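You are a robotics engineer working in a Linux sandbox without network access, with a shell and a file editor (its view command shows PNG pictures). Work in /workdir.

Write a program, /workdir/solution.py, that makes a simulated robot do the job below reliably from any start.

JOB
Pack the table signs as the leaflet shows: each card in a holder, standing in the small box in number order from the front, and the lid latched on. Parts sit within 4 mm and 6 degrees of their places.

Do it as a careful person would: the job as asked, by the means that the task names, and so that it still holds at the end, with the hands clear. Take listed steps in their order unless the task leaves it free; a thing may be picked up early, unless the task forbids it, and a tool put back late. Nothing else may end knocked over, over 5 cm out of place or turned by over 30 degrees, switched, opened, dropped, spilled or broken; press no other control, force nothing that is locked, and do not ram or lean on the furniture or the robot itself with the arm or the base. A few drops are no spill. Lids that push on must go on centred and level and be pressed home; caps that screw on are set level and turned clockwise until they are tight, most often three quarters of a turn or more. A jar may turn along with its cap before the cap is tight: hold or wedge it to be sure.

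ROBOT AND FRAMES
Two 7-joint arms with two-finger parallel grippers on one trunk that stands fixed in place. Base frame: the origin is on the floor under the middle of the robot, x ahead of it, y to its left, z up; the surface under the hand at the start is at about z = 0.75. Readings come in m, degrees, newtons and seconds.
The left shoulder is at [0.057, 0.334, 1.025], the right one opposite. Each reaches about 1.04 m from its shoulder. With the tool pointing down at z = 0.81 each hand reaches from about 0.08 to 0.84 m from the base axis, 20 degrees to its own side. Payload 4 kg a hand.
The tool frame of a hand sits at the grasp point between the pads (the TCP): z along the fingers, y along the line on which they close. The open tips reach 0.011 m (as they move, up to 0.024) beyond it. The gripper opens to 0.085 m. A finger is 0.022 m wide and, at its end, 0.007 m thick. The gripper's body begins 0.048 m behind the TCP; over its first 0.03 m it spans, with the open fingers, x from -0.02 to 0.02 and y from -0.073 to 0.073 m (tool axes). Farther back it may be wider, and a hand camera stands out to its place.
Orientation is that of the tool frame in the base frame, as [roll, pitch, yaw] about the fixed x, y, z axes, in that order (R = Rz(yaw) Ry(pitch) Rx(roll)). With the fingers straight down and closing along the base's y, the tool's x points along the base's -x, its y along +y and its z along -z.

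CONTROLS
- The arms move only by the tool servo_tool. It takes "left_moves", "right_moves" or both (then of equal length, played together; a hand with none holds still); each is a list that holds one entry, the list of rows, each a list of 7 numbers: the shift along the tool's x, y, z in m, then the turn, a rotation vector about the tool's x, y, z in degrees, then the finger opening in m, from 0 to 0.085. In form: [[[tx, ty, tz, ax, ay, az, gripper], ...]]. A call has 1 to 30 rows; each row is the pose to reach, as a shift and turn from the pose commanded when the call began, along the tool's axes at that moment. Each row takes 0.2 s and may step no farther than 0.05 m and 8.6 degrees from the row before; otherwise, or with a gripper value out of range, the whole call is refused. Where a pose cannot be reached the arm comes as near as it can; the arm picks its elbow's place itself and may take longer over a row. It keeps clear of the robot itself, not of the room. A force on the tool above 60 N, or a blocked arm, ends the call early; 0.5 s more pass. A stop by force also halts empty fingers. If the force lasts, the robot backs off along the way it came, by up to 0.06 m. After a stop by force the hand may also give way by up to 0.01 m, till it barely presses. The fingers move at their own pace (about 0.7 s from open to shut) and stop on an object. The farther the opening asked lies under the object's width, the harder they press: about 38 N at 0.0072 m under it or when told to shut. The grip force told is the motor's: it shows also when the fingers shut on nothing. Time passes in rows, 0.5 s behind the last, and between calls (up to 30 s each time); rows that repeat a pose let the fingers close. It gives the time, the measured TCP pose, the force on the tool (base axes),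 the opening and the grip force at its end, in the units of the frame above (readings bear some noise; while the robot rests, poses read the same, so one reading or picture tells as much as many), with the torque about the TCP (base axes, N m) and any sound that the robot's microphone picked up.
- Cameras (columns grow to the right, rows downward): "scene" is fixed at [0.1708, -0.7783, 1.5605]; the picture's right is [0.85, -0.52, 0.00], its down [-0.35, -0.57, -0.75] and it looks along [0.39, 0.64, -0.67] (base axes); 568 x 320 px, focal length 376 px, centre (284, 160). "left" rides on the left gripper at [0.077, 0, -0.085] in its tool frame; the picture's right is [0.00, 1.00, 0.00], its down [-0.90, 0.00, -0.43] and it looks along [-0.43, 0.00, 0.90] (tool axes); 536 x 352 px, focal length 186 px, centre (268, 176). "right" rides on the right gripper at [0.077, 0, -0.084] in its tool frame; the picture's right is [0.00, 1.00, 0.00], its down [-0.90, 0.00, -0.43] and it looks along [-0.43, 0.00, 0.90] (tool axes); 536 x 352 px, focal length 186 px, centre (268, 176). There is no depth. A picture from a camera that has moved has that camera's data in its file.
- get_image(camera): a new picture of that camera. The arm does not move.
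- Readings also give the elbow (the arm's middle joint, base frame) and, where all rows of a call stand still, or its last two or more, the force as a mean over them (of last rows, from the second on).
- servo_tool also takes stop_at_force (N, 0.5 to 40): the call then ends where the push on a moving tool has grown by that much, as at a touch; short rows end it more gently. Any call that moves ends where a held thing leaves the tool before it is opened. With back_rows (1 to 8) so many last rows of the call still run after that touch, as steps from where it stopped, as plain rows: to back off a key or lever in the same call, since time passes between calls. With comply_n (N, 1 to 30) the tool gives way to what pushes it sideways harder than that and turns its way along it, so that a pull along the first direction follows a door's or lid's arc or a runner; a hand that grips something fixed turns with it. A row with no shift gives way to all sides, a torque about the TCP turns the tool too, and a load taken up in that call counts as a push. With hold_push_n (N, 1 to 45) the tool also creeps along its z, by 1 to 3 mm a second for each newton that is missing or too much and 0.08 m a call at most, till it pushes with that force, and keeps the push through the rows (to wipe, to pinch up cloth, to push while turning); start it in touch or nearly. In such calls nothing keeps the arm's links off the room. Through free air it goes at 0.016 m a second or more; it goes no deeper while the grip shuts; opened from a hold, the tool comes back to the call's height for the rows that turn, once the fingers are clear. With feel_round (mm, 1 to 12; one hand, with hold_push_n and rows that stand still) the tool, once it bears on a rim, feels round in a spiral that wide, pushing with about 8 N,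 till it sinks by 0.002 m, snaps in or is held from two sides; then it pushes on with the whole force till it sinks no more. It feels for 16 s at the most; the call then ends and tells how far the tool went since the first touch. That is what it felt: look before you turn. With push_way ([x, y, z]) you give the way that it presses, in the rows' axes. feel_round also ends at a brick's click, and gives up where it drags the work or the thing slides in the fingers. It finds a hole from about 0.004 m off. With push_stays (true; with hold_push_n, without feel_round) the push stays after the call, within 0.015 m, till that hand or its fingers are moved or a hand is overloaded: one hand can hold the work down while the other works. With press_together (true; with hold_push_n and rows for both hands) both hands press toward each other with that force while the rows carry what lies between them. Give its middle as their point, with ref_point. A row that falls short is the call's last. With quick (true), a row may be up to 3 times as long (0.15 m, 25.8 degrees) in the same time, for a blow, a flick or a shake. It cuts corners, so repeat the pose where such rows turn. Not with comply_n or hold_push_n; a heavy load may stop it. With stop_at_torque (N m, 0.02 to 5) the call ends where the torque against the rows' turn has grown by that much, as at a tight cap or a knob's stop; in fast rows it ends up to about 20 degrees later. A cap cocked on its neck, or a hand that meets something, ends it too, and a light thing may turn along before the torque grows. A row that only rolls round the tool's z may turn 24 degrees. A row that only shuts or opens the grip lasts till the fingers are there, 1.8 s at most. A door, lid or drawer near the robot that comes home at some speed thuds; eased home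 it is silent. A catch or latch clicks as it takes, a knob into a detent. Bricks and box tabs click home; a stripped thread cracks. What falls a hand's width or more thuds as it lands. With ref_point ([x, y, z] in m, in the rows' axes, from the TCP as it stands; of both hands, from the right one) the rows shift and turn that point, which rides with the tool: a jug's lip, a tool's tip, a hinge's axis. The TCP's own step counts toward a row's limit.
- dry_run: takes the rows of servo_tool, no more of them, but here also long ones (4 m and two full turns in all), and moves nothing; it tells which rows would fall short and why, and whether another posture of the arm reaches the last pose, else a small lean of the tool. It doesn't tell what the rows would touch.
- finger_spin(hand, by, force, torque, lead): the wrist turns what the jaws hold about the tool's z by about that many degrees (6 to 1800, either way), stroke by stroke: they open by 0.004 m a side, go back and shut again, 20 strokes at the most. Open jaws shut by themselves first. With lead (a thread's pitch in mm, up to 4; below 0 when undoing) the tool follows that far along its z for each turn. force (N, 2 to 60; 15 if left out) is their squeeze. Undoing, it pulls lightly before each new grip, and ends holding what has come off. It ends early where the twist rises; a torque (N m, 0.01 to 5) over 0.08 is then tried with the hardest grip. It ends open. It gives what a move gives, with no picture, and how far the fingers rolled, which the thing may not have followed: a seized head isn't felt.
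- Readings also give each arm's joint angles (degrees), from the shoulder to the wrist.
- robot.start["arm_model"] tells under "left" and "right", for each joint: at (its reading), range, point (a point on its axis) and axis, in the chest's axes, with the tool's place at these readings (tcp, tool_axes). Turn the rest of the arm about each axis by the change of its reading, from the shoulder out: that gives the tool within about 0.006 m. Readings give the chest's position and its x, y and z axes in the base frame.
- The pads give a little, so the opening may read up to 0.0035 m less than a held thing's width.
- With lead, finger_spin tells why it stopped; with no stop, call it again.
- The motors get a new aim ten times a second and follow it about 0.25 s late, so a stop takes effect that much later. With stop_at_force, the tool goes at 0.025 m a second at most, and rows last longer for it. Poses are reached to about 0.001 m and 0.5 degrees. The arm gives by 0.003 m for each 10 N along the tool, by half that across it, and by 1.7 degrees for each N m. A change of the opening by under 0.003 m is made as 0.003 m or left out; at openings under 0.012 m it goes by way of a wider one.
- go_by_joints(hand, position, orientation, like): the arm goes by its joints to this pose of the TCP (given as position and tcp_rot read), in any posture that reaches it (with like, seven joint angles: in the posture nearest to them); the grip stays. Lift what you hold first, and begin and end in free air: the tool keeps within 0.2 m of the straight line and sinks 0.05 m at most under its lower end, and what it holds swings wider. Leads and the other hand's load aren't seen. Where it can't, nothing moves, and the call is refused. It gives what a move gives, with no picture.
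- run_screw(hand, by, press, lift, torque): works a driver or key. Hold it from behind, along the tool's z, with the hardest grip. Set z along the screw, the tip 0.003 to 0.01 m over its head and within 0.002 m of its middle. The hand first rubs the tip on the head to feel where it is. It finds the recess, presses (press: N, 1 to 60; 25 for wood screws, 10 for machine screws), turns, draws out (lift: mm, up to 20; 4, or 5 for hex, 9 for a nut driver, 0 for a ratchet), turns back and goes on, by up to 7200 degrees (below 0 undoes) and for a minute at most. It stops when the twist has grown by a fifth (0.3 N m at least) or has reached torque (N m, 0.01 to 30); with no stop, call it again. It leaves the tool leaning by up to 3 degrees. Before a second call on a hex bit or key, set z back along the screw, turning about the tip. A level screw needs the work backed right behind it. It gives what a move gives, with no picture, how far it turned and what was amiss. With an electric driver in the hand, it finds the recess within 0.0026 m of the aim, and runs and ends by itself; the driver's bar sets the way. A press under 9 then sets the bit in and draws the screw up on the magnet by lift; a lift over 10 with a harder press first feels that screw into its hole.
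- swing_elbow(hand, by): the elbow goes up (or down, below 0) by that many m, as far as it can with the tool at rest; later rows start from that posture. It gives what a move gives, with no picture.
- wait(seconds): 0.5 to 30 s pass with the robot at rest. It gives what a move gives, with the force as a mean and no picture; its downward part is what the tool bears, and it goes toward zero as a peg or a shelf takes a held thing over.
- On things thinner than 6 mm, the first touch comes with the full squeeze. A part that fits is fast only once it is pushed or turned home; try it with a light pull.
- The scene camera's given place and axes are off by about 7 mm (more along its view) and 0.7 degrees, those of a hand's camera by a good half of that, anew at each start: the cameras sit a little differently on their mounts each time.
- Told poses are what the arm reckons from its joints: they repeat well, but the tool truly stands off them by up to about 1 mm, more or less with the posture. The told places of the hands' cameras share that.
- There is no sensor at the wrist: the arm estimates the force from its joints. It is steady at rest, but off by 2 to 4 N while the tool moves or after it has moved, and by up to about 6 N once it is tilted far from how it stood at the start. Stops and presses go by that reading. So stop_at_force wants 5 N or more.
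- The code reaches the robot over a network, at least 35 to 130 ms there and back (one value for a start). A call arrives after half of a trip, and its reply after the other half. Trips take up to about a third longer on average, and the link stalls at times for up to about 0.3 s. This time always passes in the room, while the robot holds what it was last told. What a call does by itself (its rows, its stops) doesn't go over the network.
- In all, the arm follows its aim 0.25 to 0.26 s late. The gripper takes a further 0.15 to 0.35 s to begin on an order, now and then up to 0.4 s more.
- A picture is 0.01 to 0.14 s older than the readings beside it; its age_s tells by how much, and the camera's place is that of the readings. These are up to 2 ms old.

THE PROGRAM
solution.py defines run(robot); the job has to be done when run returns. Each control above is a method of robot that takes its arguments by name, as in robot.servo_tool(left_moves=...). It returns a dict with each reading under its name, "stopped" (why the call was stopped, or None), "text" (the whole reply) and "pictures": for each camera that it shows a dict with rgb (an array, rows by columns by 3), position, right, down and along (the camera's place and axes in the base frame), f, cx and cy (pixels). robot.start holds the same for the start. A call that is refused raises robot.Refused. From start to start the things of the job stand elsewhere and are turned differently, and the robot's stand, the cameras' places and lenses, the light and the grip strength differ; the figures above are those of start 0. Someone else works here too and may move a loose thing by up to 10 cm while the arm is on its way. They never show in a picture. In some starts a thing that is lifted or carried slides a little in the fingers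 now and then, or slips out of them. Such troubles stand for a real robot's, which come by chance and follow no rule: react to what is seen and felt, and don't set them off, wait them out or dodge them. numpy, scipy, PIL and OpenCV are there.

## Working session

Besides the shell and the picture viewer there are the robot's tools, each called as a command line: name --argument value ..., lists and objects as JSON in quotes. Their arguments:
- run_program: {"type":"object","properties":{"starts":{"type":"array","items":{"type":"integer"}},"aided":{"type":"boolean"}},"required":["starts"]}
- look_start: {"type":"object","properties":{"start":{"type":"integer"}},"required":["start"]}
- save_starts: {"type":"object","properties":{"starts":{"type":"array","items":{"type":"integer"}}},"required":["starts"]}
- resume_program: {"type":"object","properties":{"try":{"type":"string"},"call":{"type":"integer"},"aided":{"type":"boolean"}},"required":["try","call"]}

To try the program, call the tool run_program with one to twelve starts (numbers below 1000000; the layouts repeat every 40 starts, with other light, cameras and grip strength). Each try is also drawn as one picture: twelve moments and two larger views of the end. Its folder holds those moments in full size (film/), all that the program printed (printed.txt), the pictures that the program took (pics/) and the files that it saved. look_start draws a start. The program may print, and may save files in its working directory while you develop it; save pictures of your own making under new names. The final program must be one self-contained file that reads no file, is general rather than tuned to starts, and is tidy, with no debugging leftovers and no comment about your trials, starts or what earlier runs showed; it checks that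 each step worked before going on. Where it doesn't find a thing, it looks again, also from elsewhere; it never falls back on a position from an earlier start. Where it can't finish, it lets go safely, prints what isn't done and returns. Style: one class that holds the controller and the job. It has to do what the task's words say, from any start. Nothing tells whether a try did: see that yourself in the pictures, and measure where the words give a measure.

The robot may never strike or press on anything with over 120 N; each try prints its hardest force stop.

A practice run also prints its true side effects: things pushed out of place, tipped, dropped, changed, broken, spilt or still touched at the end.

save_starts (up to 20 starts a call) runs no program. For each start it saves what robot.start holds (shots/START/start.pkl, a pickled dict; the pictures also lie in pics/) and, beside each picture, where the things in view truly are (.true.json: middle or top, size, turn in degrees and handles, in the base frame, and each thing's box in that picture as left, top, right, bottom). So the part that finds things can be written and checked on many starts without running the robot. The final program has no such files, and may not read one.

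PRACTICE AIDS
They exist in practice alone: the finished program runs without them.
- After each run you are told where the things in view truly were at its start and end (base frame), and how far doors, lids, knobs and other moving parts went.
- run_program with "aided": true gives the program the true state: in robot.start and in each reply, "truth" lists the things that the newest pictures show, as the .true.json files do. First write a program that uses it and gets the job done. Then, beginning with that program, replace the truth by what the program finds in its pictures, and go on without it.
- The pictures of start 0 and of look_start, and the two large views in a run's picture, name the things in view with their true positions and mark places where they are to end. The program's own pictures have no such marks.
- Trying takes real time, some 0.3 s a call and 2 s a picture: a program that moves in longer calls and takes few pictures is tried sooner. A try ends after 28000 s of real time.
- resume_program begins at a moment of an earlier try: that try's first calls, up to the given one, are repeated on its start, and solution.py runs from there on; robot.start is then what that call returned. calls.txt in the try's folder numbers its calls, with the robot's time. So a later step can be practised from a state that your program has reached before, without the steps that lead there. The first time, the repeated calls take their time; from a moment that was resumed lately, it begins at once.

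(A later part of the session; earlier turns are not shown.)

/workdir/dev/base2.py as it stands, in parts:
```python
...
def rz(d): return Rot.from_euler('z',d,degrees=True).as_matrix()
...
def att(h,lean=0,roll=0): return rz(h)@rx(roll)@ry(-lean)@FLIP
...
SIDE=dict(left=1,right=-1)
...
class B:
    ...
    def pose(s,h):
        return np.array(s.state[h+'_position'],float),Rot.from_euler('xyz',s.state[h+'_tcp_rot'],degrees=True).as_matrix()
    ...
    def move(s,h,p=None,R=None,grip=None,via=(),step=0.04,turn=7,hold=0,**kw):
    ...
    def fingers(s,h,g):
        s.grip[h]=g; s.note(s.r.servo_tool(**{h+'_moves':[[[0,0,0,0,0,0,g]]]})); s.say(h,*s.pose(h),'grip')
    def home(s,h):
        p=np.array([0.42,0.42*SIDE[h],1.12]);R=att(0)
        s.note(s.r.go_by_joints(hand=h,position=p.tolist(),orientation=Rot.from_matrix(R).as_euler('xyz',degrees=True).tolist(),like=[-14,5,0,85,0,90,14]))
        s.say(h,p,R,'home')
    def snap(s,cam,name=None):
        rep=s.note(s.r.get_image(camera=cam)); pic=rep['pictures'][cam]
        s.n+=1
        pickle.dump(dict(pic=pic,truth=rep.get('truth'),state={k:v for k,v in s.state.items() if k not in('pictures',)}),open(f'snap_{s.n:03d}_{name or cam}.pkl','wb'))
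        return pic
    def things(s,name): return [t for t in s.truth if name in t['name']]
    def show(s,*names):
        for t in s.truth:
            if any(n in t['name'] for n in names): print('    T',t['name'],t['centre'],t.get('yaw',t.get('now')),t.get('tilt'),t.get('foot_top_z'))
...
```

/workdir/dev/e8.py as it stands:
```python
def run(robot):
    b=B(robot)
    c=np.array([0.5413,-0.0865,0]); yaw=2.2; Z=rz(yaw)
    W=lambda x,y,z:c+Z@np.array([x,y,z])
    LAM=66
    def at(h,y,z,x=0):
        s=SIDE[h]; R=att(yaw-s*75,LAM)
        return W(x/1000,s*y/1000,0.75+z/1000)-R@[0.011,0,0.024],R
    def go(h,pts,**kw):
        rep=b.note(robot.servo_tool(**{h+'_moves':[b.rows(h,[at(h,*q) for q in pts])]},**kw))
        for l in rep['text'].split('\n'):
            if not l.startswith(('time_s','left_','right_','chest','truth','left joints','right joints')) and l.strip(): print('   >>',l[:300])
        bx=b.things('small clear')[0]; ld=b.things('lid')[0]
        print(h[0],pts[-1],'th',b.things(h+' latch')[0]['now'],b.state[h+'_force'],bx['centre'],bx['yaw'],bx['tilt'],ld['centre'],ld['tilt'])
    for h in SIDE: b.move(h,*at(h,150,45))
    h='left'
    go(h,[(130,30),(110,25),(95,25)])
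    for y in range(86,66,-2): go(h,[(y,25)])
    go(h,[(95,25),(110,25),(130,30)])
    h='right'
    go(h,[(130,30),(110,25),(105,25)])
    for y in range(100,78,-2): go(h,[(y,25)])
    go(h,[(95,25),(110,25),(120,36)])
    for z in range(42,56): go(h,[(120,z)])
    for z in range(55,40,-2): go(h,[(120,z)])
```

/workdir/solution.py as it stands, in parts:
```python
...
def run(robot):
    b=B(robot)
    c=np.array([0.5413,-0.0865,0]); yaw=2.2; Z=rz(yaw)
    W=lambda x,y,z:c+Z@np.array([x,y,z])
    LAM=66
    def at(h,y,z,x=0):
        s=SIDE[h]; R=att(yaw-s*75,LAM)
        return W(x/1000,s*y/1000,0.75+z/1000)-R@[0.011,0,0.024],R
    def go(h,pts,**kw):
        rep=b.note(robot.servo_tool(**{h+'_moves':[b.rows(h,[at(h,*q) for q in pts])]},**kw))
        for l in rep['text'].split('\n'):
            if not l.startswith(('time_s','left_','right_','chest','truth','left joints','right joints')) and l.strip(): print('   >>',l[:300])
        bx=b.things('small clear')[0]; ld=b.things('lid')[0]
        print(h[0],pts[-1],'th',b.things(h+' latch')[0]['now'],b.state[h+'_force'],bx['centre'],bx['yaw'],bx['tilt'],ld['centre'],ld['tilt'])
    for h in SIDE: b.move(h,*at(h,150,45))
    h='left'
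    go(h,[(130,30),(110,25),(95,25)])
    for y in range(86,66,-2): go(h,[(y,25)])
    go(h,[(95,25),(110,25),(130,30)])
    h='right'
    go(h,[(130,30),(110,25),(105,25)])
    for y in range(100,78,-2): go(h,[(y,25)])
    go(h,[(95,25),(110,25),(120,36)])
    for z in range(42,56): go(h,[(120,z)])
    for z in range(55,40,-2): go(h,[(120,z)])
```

```bash
cd /workdir; cat runs/014_start0/printed.txt | cut -c1-260
```

```text
mv left [0.5277 0.0882 0.7945] [-72.7  66.2  -0.3] err [-0.  -0.4 -0.2] 0.4 F [3.8, -4.8, -2.9] gap 0.0 gf 30.9 j [-44, 88, -63, 115, -51, 2, 151] t 231.9
mv right [ 0.5414 -0.2627  0.795 ] [77.1 66.2  0.1] err [ 0.2 -0.6  0.3] 0.3 F [-1.4, 0.5, 0.1] gap 0.0 gf 27.3 j [-61, 84, -60, 99, -1, 37, 109] t 232.9
l (95, 25) th 157.7 [0.4, -3.5, -3.7] [0.541, -0.086, 0.797] -88.0 0 [0.541, -0.087, 0.85] 0
l (86, 25) th 158.0 [1.0, -5.0, -3.5] [0.541, -0.086, 0.798] -88.0 0 [0.541, -0.087, 0.851] 0
l (84, 25) th 158.0 [-1.0, -1.3, -3.4] [0.541, -0.087, 0.798] -88.0 0 [0.541, -0.087, 0.851] 0
l (82, 25) th 158.0 [0.9, -4.4, -4.3] [0.54, -0.098, 0.797] -85.0 0 [0.523, -0.053, 0.862] 3
l (80, 25) th 158.0 [1.4, -3.8, -3.7] [0.54, -0.098, 0.797] -85.0 0 [0.523, -0.053, 0.862] 3
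l (78, 25) th 158.0 [2.1, -5.2, -3.8] [0.54, -0.098, 0.797] -85.0 0 [0.523, -0.053, 0.862] 3
l (76, 25) th 158.0 [2.1, -5.6, -2.8] [0.54, -0.098, 0.797] -85.0 0 [0.523, -0.053, 0.862] 3
l (74, 25) th 158.0 [1.8, -5.7, -4.0] [0.54, -0.098, 0.798] -85.0 0 [0.523, -0.053, 0.862] 3
l (72, 25) th 158.0 [2.3, -4.3, -2.2] [0.54, -0.098, 0.798] -85.0 0 [0.523, -0.053, 0.862] 3
l (70, 25) th 157.7 [2.3, -3.4, -3.9] [0.54, -0.101, 0.798] -84.0 0 [0.522, -0.056, 0.862] 3
l (68, 25) th 157.6 [1.8, -2.7, -3.1] [0.54, -0.103, 0.798] -84.0 0 [0.522, -0.057, 0.862] 3
l (130, 30) th 157.6 [1.9, -6.1, -3.2] [0.54, -0.103, 0.797] -84.0 0 [0.522, -0.057, 0.862] 3
r (105, 25) th 157.8 [-2.2, -0.6, 0.6] [0.54, -0.103, 0.797] -84.0 0 [0.522, -0.057, 0.862] 3
r (100, 25) th 157.8 [-1.8, -2.0, -1.4] [0.54, -0.103, 0.798] -84.0 0 [0.522, -0.057, 0.862] 3
r (98, 25) th 158.0 [-1.4, -3.3, -1.7] [0.54, -0.101, 0.798] -84.0 0 [0.522, -0.054, 0.862] 3
r (96, 25) th 157.8 [-0.8, -3.7, -1.0] [0.54, -0.099, 0.798] -84.0 0 [0.522, -0.053, 0.862] 3
r (94, 25) th 157.1 [-1.1, -3.3, -1.5] [0.54, -0.095, 0.798] -84.0 0 [0.522, -0.049, 0.862] 3
r (92, 25) th 157.3 [-1.6, -4.0, -1.3] [0.54, -0.095, 0.798] -84.0 0 [0.522, -0.049, 0.862] 3
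r (90, 25) th 156.7 [-1.2, -2.5, -1.3] [0.54, -0.092, 0.798] -84.0 0 [0.522, -0.047, 0.862] 3
r (88, 25) th 156.6 [-2.3, -4.0, 0.3] [0.541, -0.091, 0.798] -84.0 0 [0.522, -0.045, 0.862] 3
r (86, 25) th 155.9 [-1.2, -2.4, -0.5] [0.54, -0.088, 0.798] -84.0 0 [0.521, -0.042, 0.862] 3
r (84, 25) th 155.7 [-1.5, -2.8, -0.3] [0.54, -0.087, 0.798] -84.0 0 [0.521, -0.041, 0.862] 3
r (82, 25) th 155.6 [-1.3, -2.9, -0.4] [0.54, -0.084, 0.798] -84.0 0 [0.521, -0.04, 0.862] 3
r (80, 25) th 154.9 [-1.1, -3.4, 1.9] [0.54, -0.083, 0.798] -84.0 0 [0.521, -0.038, 0.862] 3
r (120, 36) th 154.9 [-1.4, -0.4, 0.4] [0.54, -0.083, 0.797] -84.0 0 [0.521, -0.038, 0.862] 3
r (120, 42) th 154.9 [-1.3, 0.3, 0.6] [0.54, -0.083, 0.797] -84.0 0 [0.521, -0.038, 0.862] 3
r (120, 43) th 154.9 [-1.2, 0.7, 0.1] [0.54, -0.083, 0.797] -84.0 0 [0.521, -0.038, 0.862] 3
r (120, 44) th 154.9 [-1.5, 1.3, 0.3] [0.54, -0.083, 0.797] -84.0 0 [0.521, -0.038, 0.862] 3
r (120, 45) th 154.9 [-1.6, 0.8, -0.4] [0.54, -0.083, 0.797] -84.0 0 [0.521, -0.038, 0.862] 3
r (120, 46) th 154.9 [-1.6, 0.3, -0.7] [0.54, -0.083, 0.797] -84.0 0 [0.521, -0.038, 0.862] 3
r (120, 47) th 154.8 [-1.3, 0.5, -0.4] [0.54, -0.083, 0.797] -84.0 0 [0.521, -0.038, 0.862] 3
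r (120, 48) th 154.0 [-1.3, 0.1, -1.2] [0.54, -0.083, 0.798] -84.0 0 [0.521, -0.038, 0.862] 3
r (120, 49) th 153.6 [-2.9, -0.7, -2.4] [0.54, -0.083, 0.798] -84.0 0 [0.521, -0.038, 0.863] 3
r (120, 50) th 152.3 [-2.0, -0.7, -1.9] [0.54, -0.083, 0.798] -84.0 0 [0.521, -0.037, 0.863] 4
r (120, 51) th 153.4 [-1.8, -1.3, -2.2] [0.54, -0.082, 0.798] -84.0 1 [0.521, -0.037, 0.863] 4
r (120, 52) th 151.7 [-2.2, -0.6, -1.9] [0.54, -0.082, 0.799] -84.0 1 [0.521, -0.036, 0.863] 4
r (120, 53) th 150.6 [-2.3, -0.5, -1.9] [0.54, -0.082, 0.799] -84.0 1 [0.521, -0.036, 0.863] 4
r (120, 54) th 150.4 [-3.3, -1.2, -2.3] [0.54, -0.081, 0.8] -84.0 2 [0.521, -0.035, 0.863] 5
r (120, 55) th 150.4 [-2.6, -1.3, -2.5] [0.54, -0.081, 0.8] -84.0 2 [0.521, -0.034, 0.863] 5
r (120, 55) th 149.7 [-1.7, -1.2, -1.9] [0.54, -0.081, 0.8] -84.0 2 [0.521, -0.034, 0.863] 5
r (120, 53) th 149.5 [-1.4, -1.2, -2.0] [0.54, -0.081, 0.799] -84.0 1 [0.521, -0.035, 0.863] 4
r (120, 51) th 151.5 [-2.6, -1.3, -1.9] [0.54, -0.082, 0.799] -84.0 1 [0.521, -0.036, 0.863] 4
r (120, 49) th 149.6 [-2.5, -1.5, -2.2] [0.54, -0.082, 0.798] -84.0 0 [0.521, -0.037, 0.862] 3
r (120, 47) th 153.6 [-2.2, -0.3, 0.9] [0.54, -0.082, 0.798] -84.0 0 [0.521, -0.037, 0.862] 3
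r (120, 45) th 153.6 [-2.2, 0.2, 1.0] [0.54, -0.082, 0.797] -84.0 0 [0.521, -0.037, 0.862] 3
r (120, 43) th 153.6 [-1.3, -1.0, 0.4] [0.54, -0.082, 0.797] -84.0 0 [0.521, -0.037, 0.862] 3
r (120, 41) th 153.6 [-1.4, -0.6, 0.0] [0.54, -0.082, 0.797] -84.0 0 [0.521, -0.037, 0.862] 3
```

```bash
cd /workdir; python3 - <<'E'
s=open('dev/e8.py').read()
s=s[:s.index("    for h in SIDE: b.move")]
s+='''    h='right'; b.show('lid'); b.fingers(h,0.04); b.show('lid')
    p,R=b.pose(h); b.move(h,p+[0,0,0.08],R); b.show('lid')
    b.move(h,*at(h,190,120),grip=0)
    b.move(h,*at(h,150,45))
    go(h,[(130,30),(110,25),(95,25)])
    for y in range(88,72,-1): go(h,[(y,25)])
'''
open('dev/e9.py','w').write(s)
E
cat dev/base2.py dev/e9.py > solution.py
```

```text
(no output)
```

resume_program --try "008_start0" --call 179 --aided true

```text
start 0: the program ran to its end; ended at 238 s after 21 calls; force stops 0; side effects: sign box is still touched; sign box latch right is still touched; picture: runs/015_start0/film.png
truly, at the start (base frame, m): small clear box middle [0.541, -0.086, 0.797], turned -88.0 degrees; lid with the black handle middle [0.522, -0.376, 0.769], turned 48.0 degrees; acrylic sign holder middle [0.411, 0.137, 0.781], turned -90.0 degrees; red table card middle [0.538, 0.329, 0.791], turned -10.0 degrees; acrylic sign holder middle [0.51, 0.138, 0.781], turned -88.0 degrees; yellow table card middle [0.528, 0.27, 0.791], turned -10.0 degrees; acrylic sign holder middle [0.58, 0.132, 0.781], turned -93.0 degrees; green table card middle [0.543, 0.359, 0.791], turned -10.0 degrees; acrylic sign holder middle [0.701, 0.138, 0.781], turned -62.0 degrees; blue table card middle [0.532, 0.296, 0.791], turned -10.0 degrees; right latch of the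 small box middle [0.545, -0.2, 0.81], turned to 158.0 degrees (shut 0.0, open 158.0); left latch of the small box middle [0.537, 0.027, 0.81], turned to 158.0 degrees (shut 0.0, open 158.0); card rack middle [0.535, 0.312, 0.76], turned -10.0 degrees; marker pack middle [0.465, 0.435, 0.759], turned -3.0 degrees; red timer middle [0.615, 0.435, 0.759], turned -95.0 degrees; table sign leaflet middle [0.759, -0.29, 0.895], turned -90.0 degrees
truly, at the end (base frame, m): small clear box middle [0.544, -0.076, 0.798], turned -86.0 degrees; lid with the black handle middle [0.502, -0.074, 0.864], turned 117.0 degrees; acrylic sign holder middle [0.605, -0.072, 0.785], turned -86.0 degrees; red table card middle [0.483, -0.081, 0.793], turned -86.0 degrees; acrylic sign holder middle [0.482, -0.08, 0.785], turned -86.0 degrees; yellow table card middle [0.523, -0.077, 0.793], turned -86.0 degrees; acrylic sign holder middle [0.563, -0.074, 0.785], turned -86.0 degrees; green table card middle [0.563, -0.074, 0.793], turned -86.0 degrees; acrylic sign holder middle [0.523, -0.078, 0.785], turned -86.0 degrees; blue table card middle [0.605, -0.072, 0.793], turned -86.0 degrees; right latch of the small box middle [0.552, -0.189, 0.81], turned to 157.4 degrees (shut 0.0, open 158.0); left latch of the small box middle [0.536, 0.038, 0.81], turned to 157.9 degrees (shut 0.0, open 158.0); table sign leaflet middle [0.759, -0.29, 0.895], turned -90.0 degrees; card rack middle [0.535, 0.312, 0.76], turned -10.0 degrees; marker pack middle [0.465, 0.435, 0.759], turned -3.0 degrees; red timer middle [0.615, 0.435, 0.759], turned -95.0 degrees
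truly, parts that move: right latch of the small box turns from 0 (shut) to 158 (open) degrees: 158 at the start, 157.3 to 158 on the way, 157.4 at the end; left latch of the small box turns from 0 (shut) to 158 (open) degrees: 158 at the start, 157.7 to 158 on the way, 157.9 at the end; brown kit box inner wall turns from 90 (shut) to 0 (open) degrees: -0 at the start, -0 to -0 on the way, -0 at the end
    T lid with the black handle [0.541, -0.087, 0.85] 92.0 0 [0.831, 0.87]
grip right [ 0.541  -0.086   0.8655] [91.7  0.3 -0.1] err [0. 0. 0.] 0.0 F [-0.9, 1.3, 1.2] gap 0.0405 gf 0.0 j [9, 45, -32, 81, 26, 61, 46] t 217.5
    T lid with the black handle [0.541, -0.086, 0.85] 92.0 0 [0.831, 0.869]
mv right [ 0.5405 -0.0865  0.9452] [91.7  0.3 -0.2] err [-0.5 -0.5 -0.3] 0.1 F [-1.5, 0.1, -0.9] gap 0.0405 gf 0.1 j [8, 40, -34, 75, 22, 72, 48] t 218.5
    T lid with the black handle [0.541, -0.086, 0.85] 92.0 0 [0.831, 0.869]
mv right [ 0.5442 -0.3017  0.8699] [77.6 65.8  0.1] err [1.5 0.4 0.2] 0.4 F [-1.6, -0.1, 0.8] gap 0.0 gf 25.9 j [-64, 76, -64, 96, -3, 47, 104] t 221.8
mv right [ 0.5413 -0.2626  0.7947] [76.9 66.   0.2] err [ 0.1 -0.5 -0. ] 0.4 F [-0.7, 0.8, 0.7] gap 0.0 gf 25.8 j [-61, 84, -61, 99, 0, 37, 108] t 223.7
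r (95, 25) th 157.7 [-0.5, 0.6, 1.3] [0.541, -0.086, 0.797] -88.0 0 [0.541, -0.086, 0.85] 0
r (88, 25) th 157.7 [-1.4, 0.4, 1.4] [0.541, -0.086, 0.797] -88.0 0 [0.541, -0.086, 0.85] 0
r (87, 25) th 157.9 [-1.7, 1.2, 0.3] [0.541, -0.086, 0.798] -88.0 0 [0.541, -0.086, 0.851] 0
r (86, 25) th 158.0 [-1.8, 0.9, 0.3] [0.544, -0.079, 0.797] -86.0 0 [0.502, -0.077, 0.864] 0
r (85, 25) th 158.0 [-1.8, 1.1, 0.6] [0.544, -0.079, 0.797] -86.0 0 [0.502, -0.077, 0.864] 0
r (84, 25) th 158.0 [-2.1, 0.6, 1.0] [0.544, -0.079, 0.797] -86.0 0 [0.502, -0.077, 0.864] 0
r (83, 25) th 158.0 [-2.0, 0.5, 1.1] [0.544, -0.079, 0.797] -86.0 0 [0.502, -0.077, 0.864] 0
r (82, 25) th 158.0 [-2.4, 0.1, 1.6] [0.544, -0.079, 0.797] -86.0 0 [0.502, -0.077, 0.864] 0
r (81, 25) th 158.0 [-1.7, 0.1, 1.4] [0.544, -0.079, 0.797] -86.0 0 [0.502, -0.077, 0.864] 0
r (80, 25) th 158.0 [-0.9, 0.0, 0.4] [0.544, -0.079, 0.797] -86.0 0 [0.502, -0.077, 0.864] 0
r (79, 25) th 158.0 [-0.9, 1.4, 0.3] [0.544, -0.079, 0.797] -86.0 0 [0.502, -0.077, 0.864] 0
r (78, 25) th 158.0 [-1.0, 1.4, 0.1] [0.544, -0.079, 0.797] -86.0 0 [0.502, -0.077, 0.864] 0
r (77, 25) th 157.3 [-2.0, 0.6, 0.6] [0.544, -0.079, 0.798] -86.0 0 [0.502, -0.077, 0.864] 0
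r (76, 25) th 157.3 [-2.4, -0.1, 0.1] [0.544, -0.079, 0.798] -86.0 0 [0.502, -0.077, 0.864] 0
r (75, 25) th 157.5 [-2.9, -2.1, 0.2] [0.544, -0.079, 0.798] -86.0 0 [0.502, -0.077, 0.864] 0
r (74, 25) th 157.6 [-1.1, -2.9, 1.1] [0.544, -0.077, 0.798] -86.0 0 [0.502, -0.076, 0.864] 0
r (73, 25) th 157.4 [0.0, -2.3, 1.3] [0.544, -0.076, 0.798] -86.0 0 [0.502, -0.074, 0.864] 0
```

```bash
cd /workdir; python3 - <<'E'
s=open('dev/e8.py').read()
s=s[:s.index("    for h in SIDE: b.move")]
s=s.replace("ld=b.things('lid')[0]","ld=(b.things('lid') or [dict(centre=0,tilt=0)])[0]")
s+='''    h='right'
    if robot.start['time_s']==0: b.home('left'); b.home('right')
    else: b.move('left',(0.45,0.3,1.05),att(-60,20),grip=0.085)
    def nudge(y0):
        b.move(h,*at(h,190,160),grip=0); b.snap(h)
        b.move(h,*at(h,150,45))
        go(h,[(130,30),(110,25),(95,25)])
        for y in range(y0,y0-10,-1): go(h,[(y,25)])
        go(h,[(95,25),(110,25),(130,30),(160,50),(190,100)])
    if robot.start['time_s']==0:
        P=np.array([0.522,-0.376,0.75]); Q=rz(48); R=att(48)
        b.move(h,P+[0,0,0.08],R,grip=0.04,hold=3)
        b.move(h,P+[0,0,0.034],R); b.fingers(h,0)
        p,R=b.pose(h); rel_p=R.T@(P-p); rel_R=R.T@Q
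        b.move(h,p+[0,0,0.15],R,step=0.02)
        Qg=rz(yaw+90); Pg=W(0,0,0.845); Rg=Qg@rel_R.T; pg=Pg-Rg@rel_p
        b.move(h,pg+[0,0,0.05],Rg,step=0.025)
        b.move(h,pg+[0,0,0.005],Rg,step=0.02)
        b.move(h,pg-[0,0,0.025],Rg,step=0.004,stop_at_force=6); b.show('lid')
        b.fingers(h,0.04); p,R=b.pose(h); b.move(h,p+[0,0,0.08],R); b.show('lid')
    nudge(88)
'''
open('dev/e9.py','w').write(s)
E
cat dev/base2.py dev/e9.py > solution.py
```

```text
(no output)
```

resume_program --try "008_start0" --call 162 --aided true

```text
start 0: the program crashed; ended at 205 s after 6 calls; force stops 1, the hardest at 60 N; side effects: sign lid is still touched; picture: runs/016_start0/film.png
truly, at the start (base frame, m): small clear box middle [0.541, -0.086, 0.797], turned -88.0 degrees; lid with the black handle middle [0.522, -0.376, 0.769], turned 48.0 degrees; acrylic sign holder middle [0.411, 0.137, 0.781], turned -90.0 degrees; red table card middle [0.538, 0.329, 0.791], turned -10.0 degrees; acrylic sign holder middle [0.51, 0.138, 0.781], turned -88.0 degrees; yellow table card middle [0.528, 0.27, 0.791], turned -10.0 degrees; acrylic sign holder middle [0.58, 0.132, 0.781], turned -93.0 degrees; green table card middle [0.543, 0.359, 0.791], turned -10.0 degrees; acrylic sign holder middle [0.701, 0.138, 0.781], turned -62.0 degrees; blue table card middle [0.532, 0.296, 0.791], turned -10.0 degrees; right latch of the small box middle [0.545, -0.2, 0.81], turned to 158.0 degrees (shut 0.0, open 158.0); left latch of the small box middle [0.537, 0.027, 0.81], turned to 158.0 degrees (shut 0.0, open 158.0); card rack middle [0.535, 0.312, 0.76], turned -10.0 degrees; marker pack middle [0.465, 0.435, 0.759], turned -3.0 degrees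; red timer middle [0.615, 0.435, 0.759], turned -95.0 degrees; table sign leaflet middle [0.759, -0.29, 0.895], turned -90.0 degrees
truly, at the end (base frame, m): small clear box middle [0.541, -0.086, 0.797], turned -88.0 degrees; lid with the black handle middle [0.522, -0.366, 0.769], turned 47.0 degrees; acrylic sign holder middle [0.603, -0.084, 0.785], turned -88.0 degrees; red table card middle [0.48, -0.09, 0.793], turned -88.0 degrees; acrylic sign holder middle [0.48, -0.089, 0.785], turned -88.0 degrees; yellow table card middle [0.52, -0.089, 0.793], turned -88.0 degrees; acrylic sign holder middle [0.561, -0.086, 0.785], turned -88.0 degrees; green table card middle [0.561, -0.086, 0.793], turned -88.0 degrees; acrylic sign holder middle [0.52, -0.088, 0.785], turned -88.0 degrees; blue table card middle [0.602, -0.084, 0.793], turned -88.0 degrees; right latch of the small box middle [0.546, -0.2, 0.81], turned to 157.7 degrees (shut 0.0, open 158.0); table sign leaflet middle [0.759, -0.29, 0.895], turned -90.0 degrees; left latch of the small box middle [0.537, 0.027, 0.81], turned to 157.7 degrees (shut 0.0, open 158.0); card rack middle [0.535, 0.312, 0.76], turned -10.0 degrees; marker pack middle [0.465, 0.435, 0.759], turned -3.0 degrees; red timer middle [0.615, 0.435, 0.759], turned -95.0 degrees
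truly, parts that move: right latch of the small box turns from 0 (shut) to 158 (open) degrees: 158 at the start, 157.7 to 158 on the way, 157.7 at the end; left latch of the small box turns from 0 (shut) to 158 (open) degrees: 158 at the start, 157.7 to 158 on the way, 157.7 at the end; brown kit box inner wall turns from 90 (shut) to 0 (open) degrees: -0 at the start, -0 to -0 on the way, -0 at the end
mv left [0.4504 0.2999 1.0479] [-60.   20.3  -0.4] err [ 0.4 -0.1 -2.1] 0.5 F [0.6, -4.0, -5.3] gap 0.0853 gf 0.1 j [-24, 7, -14, 102, -19, 65, 77] t 199.0
mv right [ 0.543  -0.3028  0.9096] [77.3 66.  -0. ] err [ 0.3 -0.7 -0.1] 0.1 F [-1.0, -0.8, 2.2] gap 0.0 gf 27.8 j [-56, 59, -44, 97, -34, 56, 127] t 202.6
mv right [ 0.5417 -0.262   0.7989] [77.3 64.5 -0.4] err [0.5 0.1 4.2] 1.6 F [-1.1, -2.5, 12.0] gap 0.0 gf 27.4 j [-52, 72, -42, 100, -33, 42, 135] t 204.0
   >> stops so far: 1, the hardest at 60 N
   >> stopped in row 2 (right hand): the force on the tool passed its limit at 60 N (the readings are from after the stop); the commanded pose is now the measured one
r (95, 25) th 157.7 [-2.1, 0.5, 0.5] [0.541, -0.086, 0.797] -88.0 0 [0.522, -0.366, 0.769] 0
Traceback (most recent call last):
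  File "solution.py", line 103, in run
    nudge(88)
    ~~~~~^^^^
  File "solution.py", line 90, in nudge
    for y in range(y0,y0-10,-1): go(h,[(y,25)])
                                 ~~^^^^^^^^^^^^
  File "solution.py", line 78, in go
    rep=b.note(robot.servo_tool(**{h+'_moves':[b.rows(h,[at(h,*q) for q in pts])]},**kw))
               ~~~~~~~~~~~~~~~~^^^^^^^^^^^^^^^^^^^^^^^^^^^^^^^^^^^^^^^^^^^^^^^^^^^^^^^^^
Refused: row 1 steps farther than a row can; nothing moved
```

run_program --starts '[0]' --aided true

```text
start 0: the program crashed; ended at 44 s after 26 calls; force stops 0; side effects: none; picture: runs/017_start0/film.png
truly, at the start (base frame, m): small clear box middle [0.541, -0.086, 0.797], turned -88.0 degrees; lid with the black handle middle [0.522, -0.376, 0.769], turned 48.0 degrees; acrylic sign holder middle [0.411, 0.137, 0.781], turned -90.0 degrees; red table card middle [0.538, 0.329, 0.791], turned -10.0 degrees; acrylic sign holder middle [0.51, 0.138, 0.781], turned -88.0 degrees; yellow table card middle [0.528, 0.27, 0.791], turned -10.0 degrees; acrylic sign holder middle [0.58, 0.132, 0.781], turned -93.0 degrees; green table card middle [0.543, 0.359, 0.791], turned -10.0 degrees; acrylic sign holder middle [0.701, 0.138, 0.781], turned -62.0 degrees; blue table card middle [0.532, 0.296, 0.791], turned -10.0 degrees; right latch of the small box middle [0.545, -0.2, 0.81], turned to 158.0 degrees (shut 0.0, open 158.0); left latch of the small box middle [0.537, 0.027, 0.81], turned to 158.0 degrees (shut 0.0, open 158.0); card rack middle [0.535, 0.312, 0.76], turned -10.0 degrees; marker pack middle [0.465, 0.435, 0.759], turned -3.0 degrees; red timer middle [0.615, 0.435, 0.759], turned -95.0 degrees; table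 sign leaflet middle [0.759, -0.29, 0.895], turned -90.0 degrees
truly, at the end (base frame, m): small clear box middle [0.541, -0.082, 0.798], turned -88.0 degrees; lid with the black handle middle [0.542, -0.082, 0.851], turned 91.0 degrees; acrylic sign holder middle [0.411, 0.137, 0.781], turned -90.0 degrees; red table card middle [0.538, 0.329, 0.791], turned -10.0 degrees; acrylic sign holder middle [0.51, 0.138, 0.781], turned -88.0 degrees; yellow table card middle [0.528, 0.27, 0.791], turned -10.0 degrees; acrylic sign holder middle [0.58, 0.132, 0.781], turned -93.0 degrees; green table card middle [0.543, 0.359, 0.791], turned -10.0 degrees; acrylic sign holder middle [0.701, 0.138, 0.781], turned -62.0 degrees; blue table card middle [0.532, 0.296, 0.791], turned -10.0 degrees; right latch of the small box middle [0.544, -0.195, 0.811], turned to 157.5 degrees (shut 0.0, open 158.0); left latch of the small box middle [0.538, 0.032, 0.81], turned to 157.9 degrees (shut 0.0, open 158.0); table sign leaflet middle [0.759, -0.29, 0.895], turned -90.0 degrees; marker pack middle [0.465, 0.435, 0.759], turned -3.0 degrees; card rack middle [0.535, 0.312, 0.76], turned -10.0 degrees; brown kit box inner wall middle [0.54, 0.531, 0.751], turned to -0.0 degrees (shut 90.0, open 0.0)
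truly, parts that move: right latch of the small box turns from 0 (shut) to 158 (open) degrees: 158 at the start, 157.5 to 158 on the way, 157.5 at the end; left latch of the small box turns from 0 (shut) to 158 (open) degrees: 158 at the start, 157.9 to 158 on the way, 157.9 at the end; brown kit box inner wall turns from 90 (shut) to 0 (open) degrees: -0 at the start, -0 to -0 on the way, -0 at the end; brown kit box left front ear turns from 90 (shut) to 0 (open) degrees: -0 at the start, -0 to -0 on the way, -0 at the end
4 -0.0873  0.9459] [92.   0.1  0.1] err [ 0.6 -0.9  0.2] 0.0 F [-0.6, 1.0, -0.4] gap 0.0405 gf 0.0 j [14, 38, -22, 74, 14, 71, 55] t 30.2
    T lid with the black handle [0.542, -0.087, 0.851] 92.0 0 [0.832, 0.87]
mv right [ 0.5439 -0.3009  0.9094] [77.1 66.1  0.3] err [ 1.2  1.2 -0.3] 0.3 F [-3.2, 0.1, 1.1] gap 0.0 gf 25.8 j [-61, 64, -53, 97, -24, 52, 118] t 33.5
mv right [ 0.5405 -0.2632  0.7949] [77.2 66.  -0.1] err [-0.7 -1.1  0.2] 0.1 F [-1.3, 1.3, 0.7] gap 0.0 gf 25.8 j [-57, 78, -50, 99, -21, 39, 126] t 35.6
r (95, 25) th 158.0 [-2.3, 0.1, 0.4] [0.541, -0.086, 0.798] -88.0 0 [0.542, -0.087, 0.851] 0
r (88, 25) th 158.0 [-2.0, 0.3, 1.6] [0.541, -0.086, 0.798] -88.0 0 [0.542, -0.087, 0.851] 0
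r (87, 25) th 158.0 [-1.1, 0.5, 0.8] [0.541, -0.086, 0.798] -88.0 0 [0.542, -0.087, 0.851] 0
r (86, 25) th 158.0 [-1.1, -0.1, 0.4] [0.541, -0.086, 0.798] -88.0 0 [0.542, -0.087, 0.851] 0
r (85, 25) th 158.0 [-1.3, -0.2, 0.5] [0.541, -0.086, 0.798] -88.0 0 [0.542, -0.087, 0.851] 0
r (84, 25) th 158.0 [-2.1, -0.7, -1.1] [0.541, -0.086, 0.798] -88.0 0 [0.542, -0.086, 0.851] 0
r (83, 25) th 158.0 [-1.9, -0.8, -1.0] [0.541, -0.086, 0.798] -88.0 0 [0.542, -0.086, 0.851] 0
r (82, 25) th 157.9 [-1.3, -0.8, -0.9] [0.541, -0.084, 0.798] -88.0 0 [0.542, -0.085, 0.851] 0
r (81, 25) th 158.0 [-2.0, -0.9, -1.1] [0.541, -0.083, 0.798] -88.0 0 [0.542, -0.084, 0.851] 0
r (80, 25) th 157.6 [-1.7, -0.2, -0.8] [0.541, -0.083, 0.798] -88.0 0 [0.542, -0.083, 0.851] 0
r (79, 25) th 157.5 [-2.8, -0.7, -1.0] [0.541, -0.082, 0.798] -88.0 0 [0.542, -0.082, 0.851] 0
Traceback (most recent call last):
  File "solution.py", line 103, in run
    nudge(88)
    ~~~~~^^^^
  File "solution.py", line 91, in nudge
    go(h,[(95,25),(110,25),(130,30),(160,50),(190,100)])
    ~~^^^^^^^^^^^^^^^^^^^^^^^^^^^^^^^^^^^^^^^^^^^^^^^^^^
  File "solution.py", line 78, in go
    rep=b.note(robot.servo_tool(**{h+'_moves':[b.rows(h,[at(h,*q) for q in pts])]},**kw))
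               ~~~~~~~~~~~~~~~~^^^^^^^^^^^^^^^^^^^^^^^^^^^^^^^^^^^^^^^^^^^^^^^^^^^^^^^^^
Refused: row 5 steps farther than a row can; nothing moved
```

```bash
cd /workdir; python3 - <<'E'
s=open('dev/e9.py').read()
s=s.replace("    h='right'\n","    h='left'\n").replace(",(160,50),(190,100)])","])").replace("y0-10","y0-14")
s=s.replace("else: b.move('left',(0.45,0.3,1.05),att(-60,20),grip=0.085)","else: b.move('left',(0.45,0.3,1.05),att(-60,20),grip=0.085); b.move('right',(0.42,-0.42,1.1),att(0))")
s=s.replace("ld['centre'],ld['tilt'])","[t['centre'][2] for t in b.things('table card')])")
open('dev/e10.py','w').write(s)
E
cat dev/base2.py dev/e10.py > solution.py
```

```text
(no output)
```

resume_program --try "008_start0" --call 162 --aided true

```text
start 0: the program ran to its end; ended at 217 s after 21 calls; force stops 0; side effects: none; picture: runs/018_start0/film.png
truly, at the start (base frame, m): small clear box middle [0.541, -0.086, 0.797], turned -88.0 degrees; lid with the black handle middle [0.522, -0.376, 0.769], turned 48.0 degrees; acrylic sign holder middle [0.411, 0.137, 0.781], turned -90.0 degrees; red table card middle [0.538, 0.329, 0.791], turned -10.0 degrees; acrylic sign holder middle [0.51, 0.138, 0.781], turned -88.0 degrees; yellow table card middle [0.528, 0.27, 0.791], turned -10.0 degrees; acrylic sign holder middle [0.58, 0.132, 0.781], turned -93.0 degrees; green table card middle [0.543, 0.359, 0.791], turned -10.0 degrees; acrylic sign holder middle [0.701, 0.138, 0.781], turned -62.0 degrees; blue table card middle [0.532, 0.296, 0.791], turned -10.0 degrees; right latch of the small box middle [0.545, -0.2, 0.81], turned to 158.0 degrees (shut 0.0, open 158.0); left latch of the small box middle [0.537, 0.027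, 0.81], turned to 158.0 degrees (shut 0.0, open 158.0); card rack middle [0.535, 0.312, 0.76], turned -10.0 degrees; marker pack middle [0.465, 0.435, 0.759], turned -3.0 degrees; red timer middle [0.615, 0.435, 0.759], turned -95.0 degrees; table sign leaflet middle [0.759, -0.29, 0.895], turned -90.0 degrees
truly, at the end (base frame, m): small clear box middle [0.542, -0.096, 0.797], turned -87.0 degrees; lid with the black handle middle [0.522, -0.376, 0.769], turned 48.0 degrees; acrylic sign holder middle [0.603, -0.093, 0.785], turned -87.0 degrees; red table card middle [0.48, -0.1, 0.793], turned -87.0 degrees; acrylic sign holder middle [0.48, -0.099, 0.785], turned -87.0 degrees; yellow table card middle [0.521, -0.098, 0.793], turned -87.0 degrees; acrylic sign holder middle [0.561, -0.095, 0.785], turned -87.0 degrees; green table card middle [0.561, -0.096, 0.793], turned -87.0 degrees; acrylic sign holder middle [0.521, -0.098, 0.785], turned -87.0 degrees; blue table card middle [0.603, -0.093, 0.793], turned -87.0 degrees; left latch of the small box middle [0.536, 0.018, 0.81], turned to 154.1 degrees (shut 0.0, open 158.0); card rack middle [0.535, 0.312, 0.76], turned -10.0 degrees; right latch of the small box middle [0.547, -0.21, 0.81], turned to 157.6 degrees (shut 0.0, open 158.0); marker pack middle [0.465, 0.435, 0.759], turned -3.0 degrees; red timer middle [0.615, 0.435, 0.759], turned -95.0 degrees; table sign leaflet middle [0.759, -0.29, 0.895], turned -90.0 degrees
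truly, parts that move: right latch of the small box turns from 0 (shut) to 158 (open) degrees: 158 at the start, 157.6 to 158 on the way, 157.6 at the end; left latch of the small box turns from 0 (shut) to 158 (open) degrees: 158 at the start, 154.1 to 158 on the way, 154.1 at the end; brown kit box inner wall turns from 90 (shut) to 0 (open) degrees: -0 at the start, -0 to -0 on the way, -0 at the end
mv left [0.4504 0.2999 1.0479] [-60.   20.3  -0.4] err [ 0.4 -0.1 -2.1] 0.5 F [0.6, -4.0, -5.3] gap 0.0853 gf 0.1 j [-24, 7, -14, 102, -19, 65, 77] t 199.0
mv right [ 0.4198 -0.4202  1.0998] [ 0.1  0.2 -0.1] err [-0.2 -0.2 -0.2] 0.2 F [-0.5, 1.1, 0.6] gap 0.0163 gf 0.2 j [-28, 9, -17, 88, 3, 84, 12] t 199.8
mv left [0.5256 0.129  0.9098] [-72.6  65.8   0.3] err [-0.6  0.4  0.1] 0.4 F [1.9, -5.1, -1.6] gap 0.0 gf 27.4 j [-46, 59, -55, 117, -63, 23, 146] t 202.5
mv left [0.5278 0.0886 0.7947] [-73.1  66.2  -0. ] err [ 0.1 -0.  -0. ] 0.4 F [1.5, -6.6, -2.1] gap 0.0 gf 27.6 j [-44, 87, -62, 114, -54, 3, 154] t 203.9
l (95, 25) th 157.7 [3.6, -6.7, -3.5] [0.541, -0.086, 0.797] -88.0 0 [0.793, 0.793, 0.793, 0.793]
l (88, 25) th 157.7 [0.0, -4.4, -3.4] [0.541, -0.086, 0.797] -88.0 0 [0.793, 0.793, 0.793, 0.793]
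l (87, 25) th 157.7 [0.4, -3.7, -3.2] [0.541, -0.086, 0.797] -88.0 0 [0.793, 0.793, 0.793, 0.793]
l (86, 25) th 157.7 [1.4, -5.8, -3.1] [0.541, -0.086, 0.797] -88.0 0 [0.793, 0.793, 0.793, 0.793]
l (85, 25) th 157.8 [1.7, -4.9, -3.3] [0.541, -0.086, 0.798] -88.0 0 [0.793, 0.793, 0.793, 0.793]
l (84, 25) th 157.3 [1.2, -4.4, -3.9] [0.541, -0.087, 0.798] -88.0 0 [0.794, 0.794, 0.794, 0.794]
l (83, 25) th 156.8 [0.8, -2.6, -5.6] [0.541, -0.089, 0.798] -87.0 0 [0.794, 0.794, 0.794, 0.794]
l (82, 25) th 157.3 [2.4, -3.5, -5.4] [0.541, -0.09, 0.798] -88.0 0 [0.794, 0.794, 0.794, 0.794]
l (81, 25) th 157.5 [1.0, -2.5, -4.7] [0.541, -0.09, 0.798] -87.0 0 [0.794, 0.794, 0.794, 0.794]
l (80, 25) th 157.7 [0.6, -2.3, -3.4] [0.541, -0.091, 0.798] -87.0 0 [0.793, 0.793, 0.793, 0.793]
l (79, 25) th 157.7 [0.5, -2.3, -6.9] [0.542, -0.093, 0.798] -87.0 0 [0.794, 0.794, 0.794, 0.794]
l (78, 25) th 157.7 [0.1, -2.7, -6.0] [0.542, -0.094, 0.798] -87.0 0 [0.794, 0.794, 0.794, 0.794]
l (77, 25) th 157.7 [1.0, -3.5, -6.2] [0.542, -0.094, 0.798] -87.0 0 [0.793, 0.793, 0.793, 0.793]
l (76, 25) th 157.1 [1.6, -3.5, -4.3] [0.542, -0.096, 0.798] -87.0 0 [0.793, 0.793, 0.793, 0.793]
l (75, 25) th 157.3 [0.6, -3.1, -4.2] [0.542, -0.096, 0.798] -87.0 0 [0.794, 0.794, 0.794, 0.794]
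l (130, 30) th 154.1 [2.3, -7.6, -3.4] [0.542, -0.096, 0.797] -87.0 0 [0.793, 0.793, 0.793, 0.793]
```

```bash
cd /workdir; python3 - <<'E'
s=open('dev/e8.py').read()
s=s[:s.index("    for h in SIDE: b.move")]
s+='''    h='right'
    b.move('left',(0.45,0.3,1.05),att(-60,20),grip=0.085)
    b.snap('scene')
    for dx,dy,dyaw in ((0.0007,-0.0003,0),(-0.0015,0.001,0.5),(0.0015,0.0015,-0.5),(0,-0.0015,0),(0,0,0)):
        ld=b.things('lid')[0]; bx=b.things('small clear')[0]
        c[:2]=bx['centre'][:2]; yaw=bx['yaw']+90; Z=rz(yaw)
        P=np.array(ld['centre'])-[0,0,0.019]; Q=rz(ld['yaw']); R=att(ld['yaw'])
        b.move(h,P+[0,0,0.08],R,grip=0.04,hold=3,via=[((P[0],P[1],1.0),R)])
        b.move(h,P+[0,0,0.035],R); b.fingers(h,0)
        p,R=b.pose(h); rel_p=R.T@(P-p); rel_R=R.T@Q
        b.move(h,(p[0],p[1],0.93),R,step=0.02)
        Qg=rz(yaw+90+dyaw); Pg=W(dx,dy,0.845); Rg=Qg@rel_R.T; pg=Pg-Rg@rel_p
        b.move(h,pg+[0,0,0.03],Rg,step=0.025)
        b.move(h,pg+[0,0,0.005],Rg,step=0.02)
        b.move(h,pg-[0,0,0.025],Rg,step=0.004,stop_at_force=6); b.show('lid','small clear')
        b.fingers(h,0.04); p,R=b.pose(h); b.move(h,p+[0,0,0.08],R); b.show('lid')
        b.move(h,*at(h,190,160),grip=0)
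        b.move(h,*at(h,150,45))
        go(h,[(130,30),(110,25),(95,25)])
        for y in range(88,80,-1): go(h,[(y,25)])
        go(h,[(95,25),(110,25),(130,30),(160,50)]); b.move(h,*at(h,190,160)); b.snap(h)
'''
open('dev/e10.py','w').write(s)
E
cat dev/base2.py dev/e10.py > solution.py; grep -n "" runs/007_start0/calls.txt | sed -n '74,84p'
```

```text
74:74 97.9 s servo_tool
75:75 97.9 s get_image
76:76 100.1 s servo_tool
77:77 100.1 s get_image
78:78 101.3 s servo_tool
79:79 104.8 s servo_tool
80:80 104.9 s get_image
81:81 106.2 s servo_tool
82:82 106.2 s get_image
83:83 107.6 s servo_tool
84:84 108.8 s servo_tool
```

resume_program --try "008_start0" --call 162 --aided true

```text
start 0: the program ran to its end; ended at 342 s after 117 calls; force stops 0; side effects: none; picture: runs/019_start0/film.png
truly, at the start (base frame, m): small clear box middle [0.541, -0.086, 0.797], turned -88.0 degrees; lid with the black handle middle [0.522, -0.376, 0.769], turned 48.0 degrees; acrylic sign holder middle [0.411, 0.137, 0.781], turned -90.0 degrees; red table card middle [0.538, 0.329, 0.791], turned -10.0 degrees; acrylic sign holder middle [0.51, 0.138, 0.781], turned -88.0 degrees; yellow table card middle [0.528, 0.27, 0.791], turned -10.0 degrees; acrylic sign holder middle [0.58, 0.132, 0.781], turned -93.0 degrees; green table card middle [0.543, 0.359, 0.791], turned -10.0 degrees; acrylic sign holder middle [0.701, 0.138, 0.781], turned -62.0 degrees; blue table card middle [0.532, 0.296, 0.791], turned -10.0 degrees; right latch of the small box middle [0.545, -0.2, 0.81], turned to 158.0 degrees (shut 0.0, open 158.0); left latch of the small box middle [0.537, 0.027, 0.81], turned to 158.0 degrees (shut 0.0, open 158.0); card rack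 middle [0.535, 0.312, 0.76], turned -10.0 degrees; marker pack middle [0.465, 0.435, 0.759], turned -3.0 degrees; red timer middle [0.615, 0.435, 0.759], turned -95.0 degrees; table sign leaflet middle [0.759, -0.29, 0.895], turned -90.0 degrees
truly, at the end (base frame, m): small clear box middle [0.543, -0.072, 0.797], turned -89.0 degrees; lid with the black handle middle [0.542, -0.072, 0.85], turned 90.0 degrees; acrylic sign holder middle [0.605, -0.071, 0.785], turned -89.0 degrees; red table card middle [0.483, -0.073, 0.793], turned -90.0 degrees; acrylic sign holder middle [0.482, -0.072, 0.785], turned -90.0 degrees; yellow table card middle [0.524, -0.072, 0.793], turned -89.0 degrees; acrylic sign holder middle [0.565, -0.071, 0.785], turned -89.0 degrees; green table card middle [0.565, -0.07, 0.793], turned -89.0 degrees; acrylic sign holder middle [0.524, -0.072, 0.785], turned -89.0 degrees; blue table card middle [0.605, -0.07, 0.793], turned -89.0 degrees; right latch of the small box middle [0.545, -0.188, 0.811], turned to 150.4 degrees (shut 0.0, open 158.0); table sign leaflet middle [0.759, -0.29, 0.895], turned -90.0 degrees; card rack middle [0.535, 0.312, 0.76], turned -10.0 degrees; marker pack middle [0.465, 0.435, 0.759], turned -3.0 degrees; left latch of the small box middle [0.542, 0.041, 0.81], turned to 157.7 degrees (shut 0.0, open 158.0); red timer middle [0.615, 0.435, 0.759], turned -95.0 degrees
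truly, parts that move: right latch of the small box turns from 0 (shut) to 158 (open) degrees: 158 at the start, 150.4 to 158 on the way, 150.4 at the end; left latch of the small box turns from 0 (shut) to 158 (open) degrees: 158 at the start, 157.5 to 158 on the way, 157.7 at the end; brown kit box inner wall turns from 90 (shut) to 0 (open) degrees: -0 at the start, -0 to -0 on the way, -0 at the end
[-0.8, 0.2, 0.3] gap 0.0156 gf 37.5 j [9, 45, -35, 78, 27, 65, 44] t 323.5
   >> stopped in row 7 (right hand): the force on the tool changed by as much as was asked; the commanded pose now lies on the row's line, as far along as the tool got
STOP right stopped in row 7 (right hand): the force on the tool changed by as much as was asked; the commanded pose now lies on the row's line, as far along as the tool got
mv right [ 0.5419 -0.0753  0.8694] [91.1 -0.4 -0.1] err [ 0.4 -0.4 14.3] 0.4 F [0.4, -0.9, -0.2] gap 0.0156 gf 38.3 j [10, 46, -34, 79, 27, 63, 43] t 325.5
    T small clear box [0.543, -0.075, 0.797] -89.0 0 [0.75, 0.845]
    T lid with the black handle [0.542, -0.075, 0.851] 91.0 0 [0.831, 0.87]
grip right [ 0.5416 -0.0755  0.8691] [90.6  0.1  0.1] err [0. 0. 0.] 0.0 F [-0.3, -0.4, 0.4] gap 0.0394 gf 0.1 j [9, 46, -34, 79, 27, 63, 43] t 326.9
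mv right [ 0.5413 -0.0749  0.95  ] [90.6  0.1  0. ] err [-0.3  0.6  0.9] 0.1 F [-0.6, -0.6, 0.0] gap 0.0394 gf 0.0 j [9, 41, -36, 72, 24, 74, 46] t 328.0
    T lid with the black handle [0.542, -0.074, 0.85] 91.0 0 [0.831, 0.869]
mv right [ 0.5409 -0.2912  0.9096] [76.  65.9  0.1] err [ 1.  -0.6 -0.1] 0.1 F [-1.4, 0.3, 1.1] gap 0.0 gf 30.2 j [-66, 73, -68, 100, -4, 44, 100] t 330.6
mv right [ 0.5382 -0.2495  0.7935] [76.2 66.   0.1] err [-1.   1.1 -1.2] 0.2 F [-1.4, -0.2, 2.6] gap 0.0 gf 30.5 j [-61, 85, -62, 101, 2, 33, 106] t 332.1
r (95, 25) th 151.9 [-1.6, -0.2, 0.9] [0.543, -0.075, 0.797] -89.0 0 [0.542, -0.074, 0.85] 0
r (88, 25) th 151.9 [-1.6, -0.6, 0.1] [0.543, -0.075, 0.797] -89.0 0 [0.542, -0.074, 0.85] 0
r (87, 25) th 151.9 [-1.2, -0.3, 0.7] [0.543, -0.075, 0.797] -89.0 0 [0.542, -0.074, 0.85] 0
r (86, 25) th 153.0 [-2.2, -0.1, 0.3] [0.543, -0.075, 0.797] -89.0 0 [0.542, -0.074, 0.85] 0
r (85, 25) th 151.6 [-3.4, -0.8, -1.2] [0.543, -0.075, 0.798] -89.0 0 [0.542, -0.074, 0.851] 0
r (84, 25) th 154.7 [-3.7, -1.7, -2.0] [0.543, -0.075, 0.798] -89.0 0 [0.542, -0.074, 0.851] 0
r (83, 25) th 155.5 [-2.8, -2.0, -1.8] [0.544, -0.075, 0.798] -89.0 0 [0.542, -0.074, 0.851] 0
r (82, 25) th 155.6 [-2.6, -2.4, -1.7] [0.544, -0.073, 0.798] -89.0 0 [0.542, -0.072, 0.851] 0
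r (81, 25) th 154.8 [-2.6, -1.9, -1.8] [0.543, -0.072, 0.798] -89.0 0 [0.542, -0.071, 0.851] 0
r (160, 50) th 150.4 [-1.8, -0.1, 1.0] [0.543, -0.072, 0.797] -89.0 0 [0.542, -0.072, 0.85] 0
mv right [ 0.5401 -0.2906  0.91  ] [76.  65.9  0.3] err [ 0.2 -0.   0.3] 0.3 F [-1.3, 0.7, 1.1] gap 0.0 gf 30.3 j [-66, 73, -69, 100, -2, 44, 98] t 342.1
```

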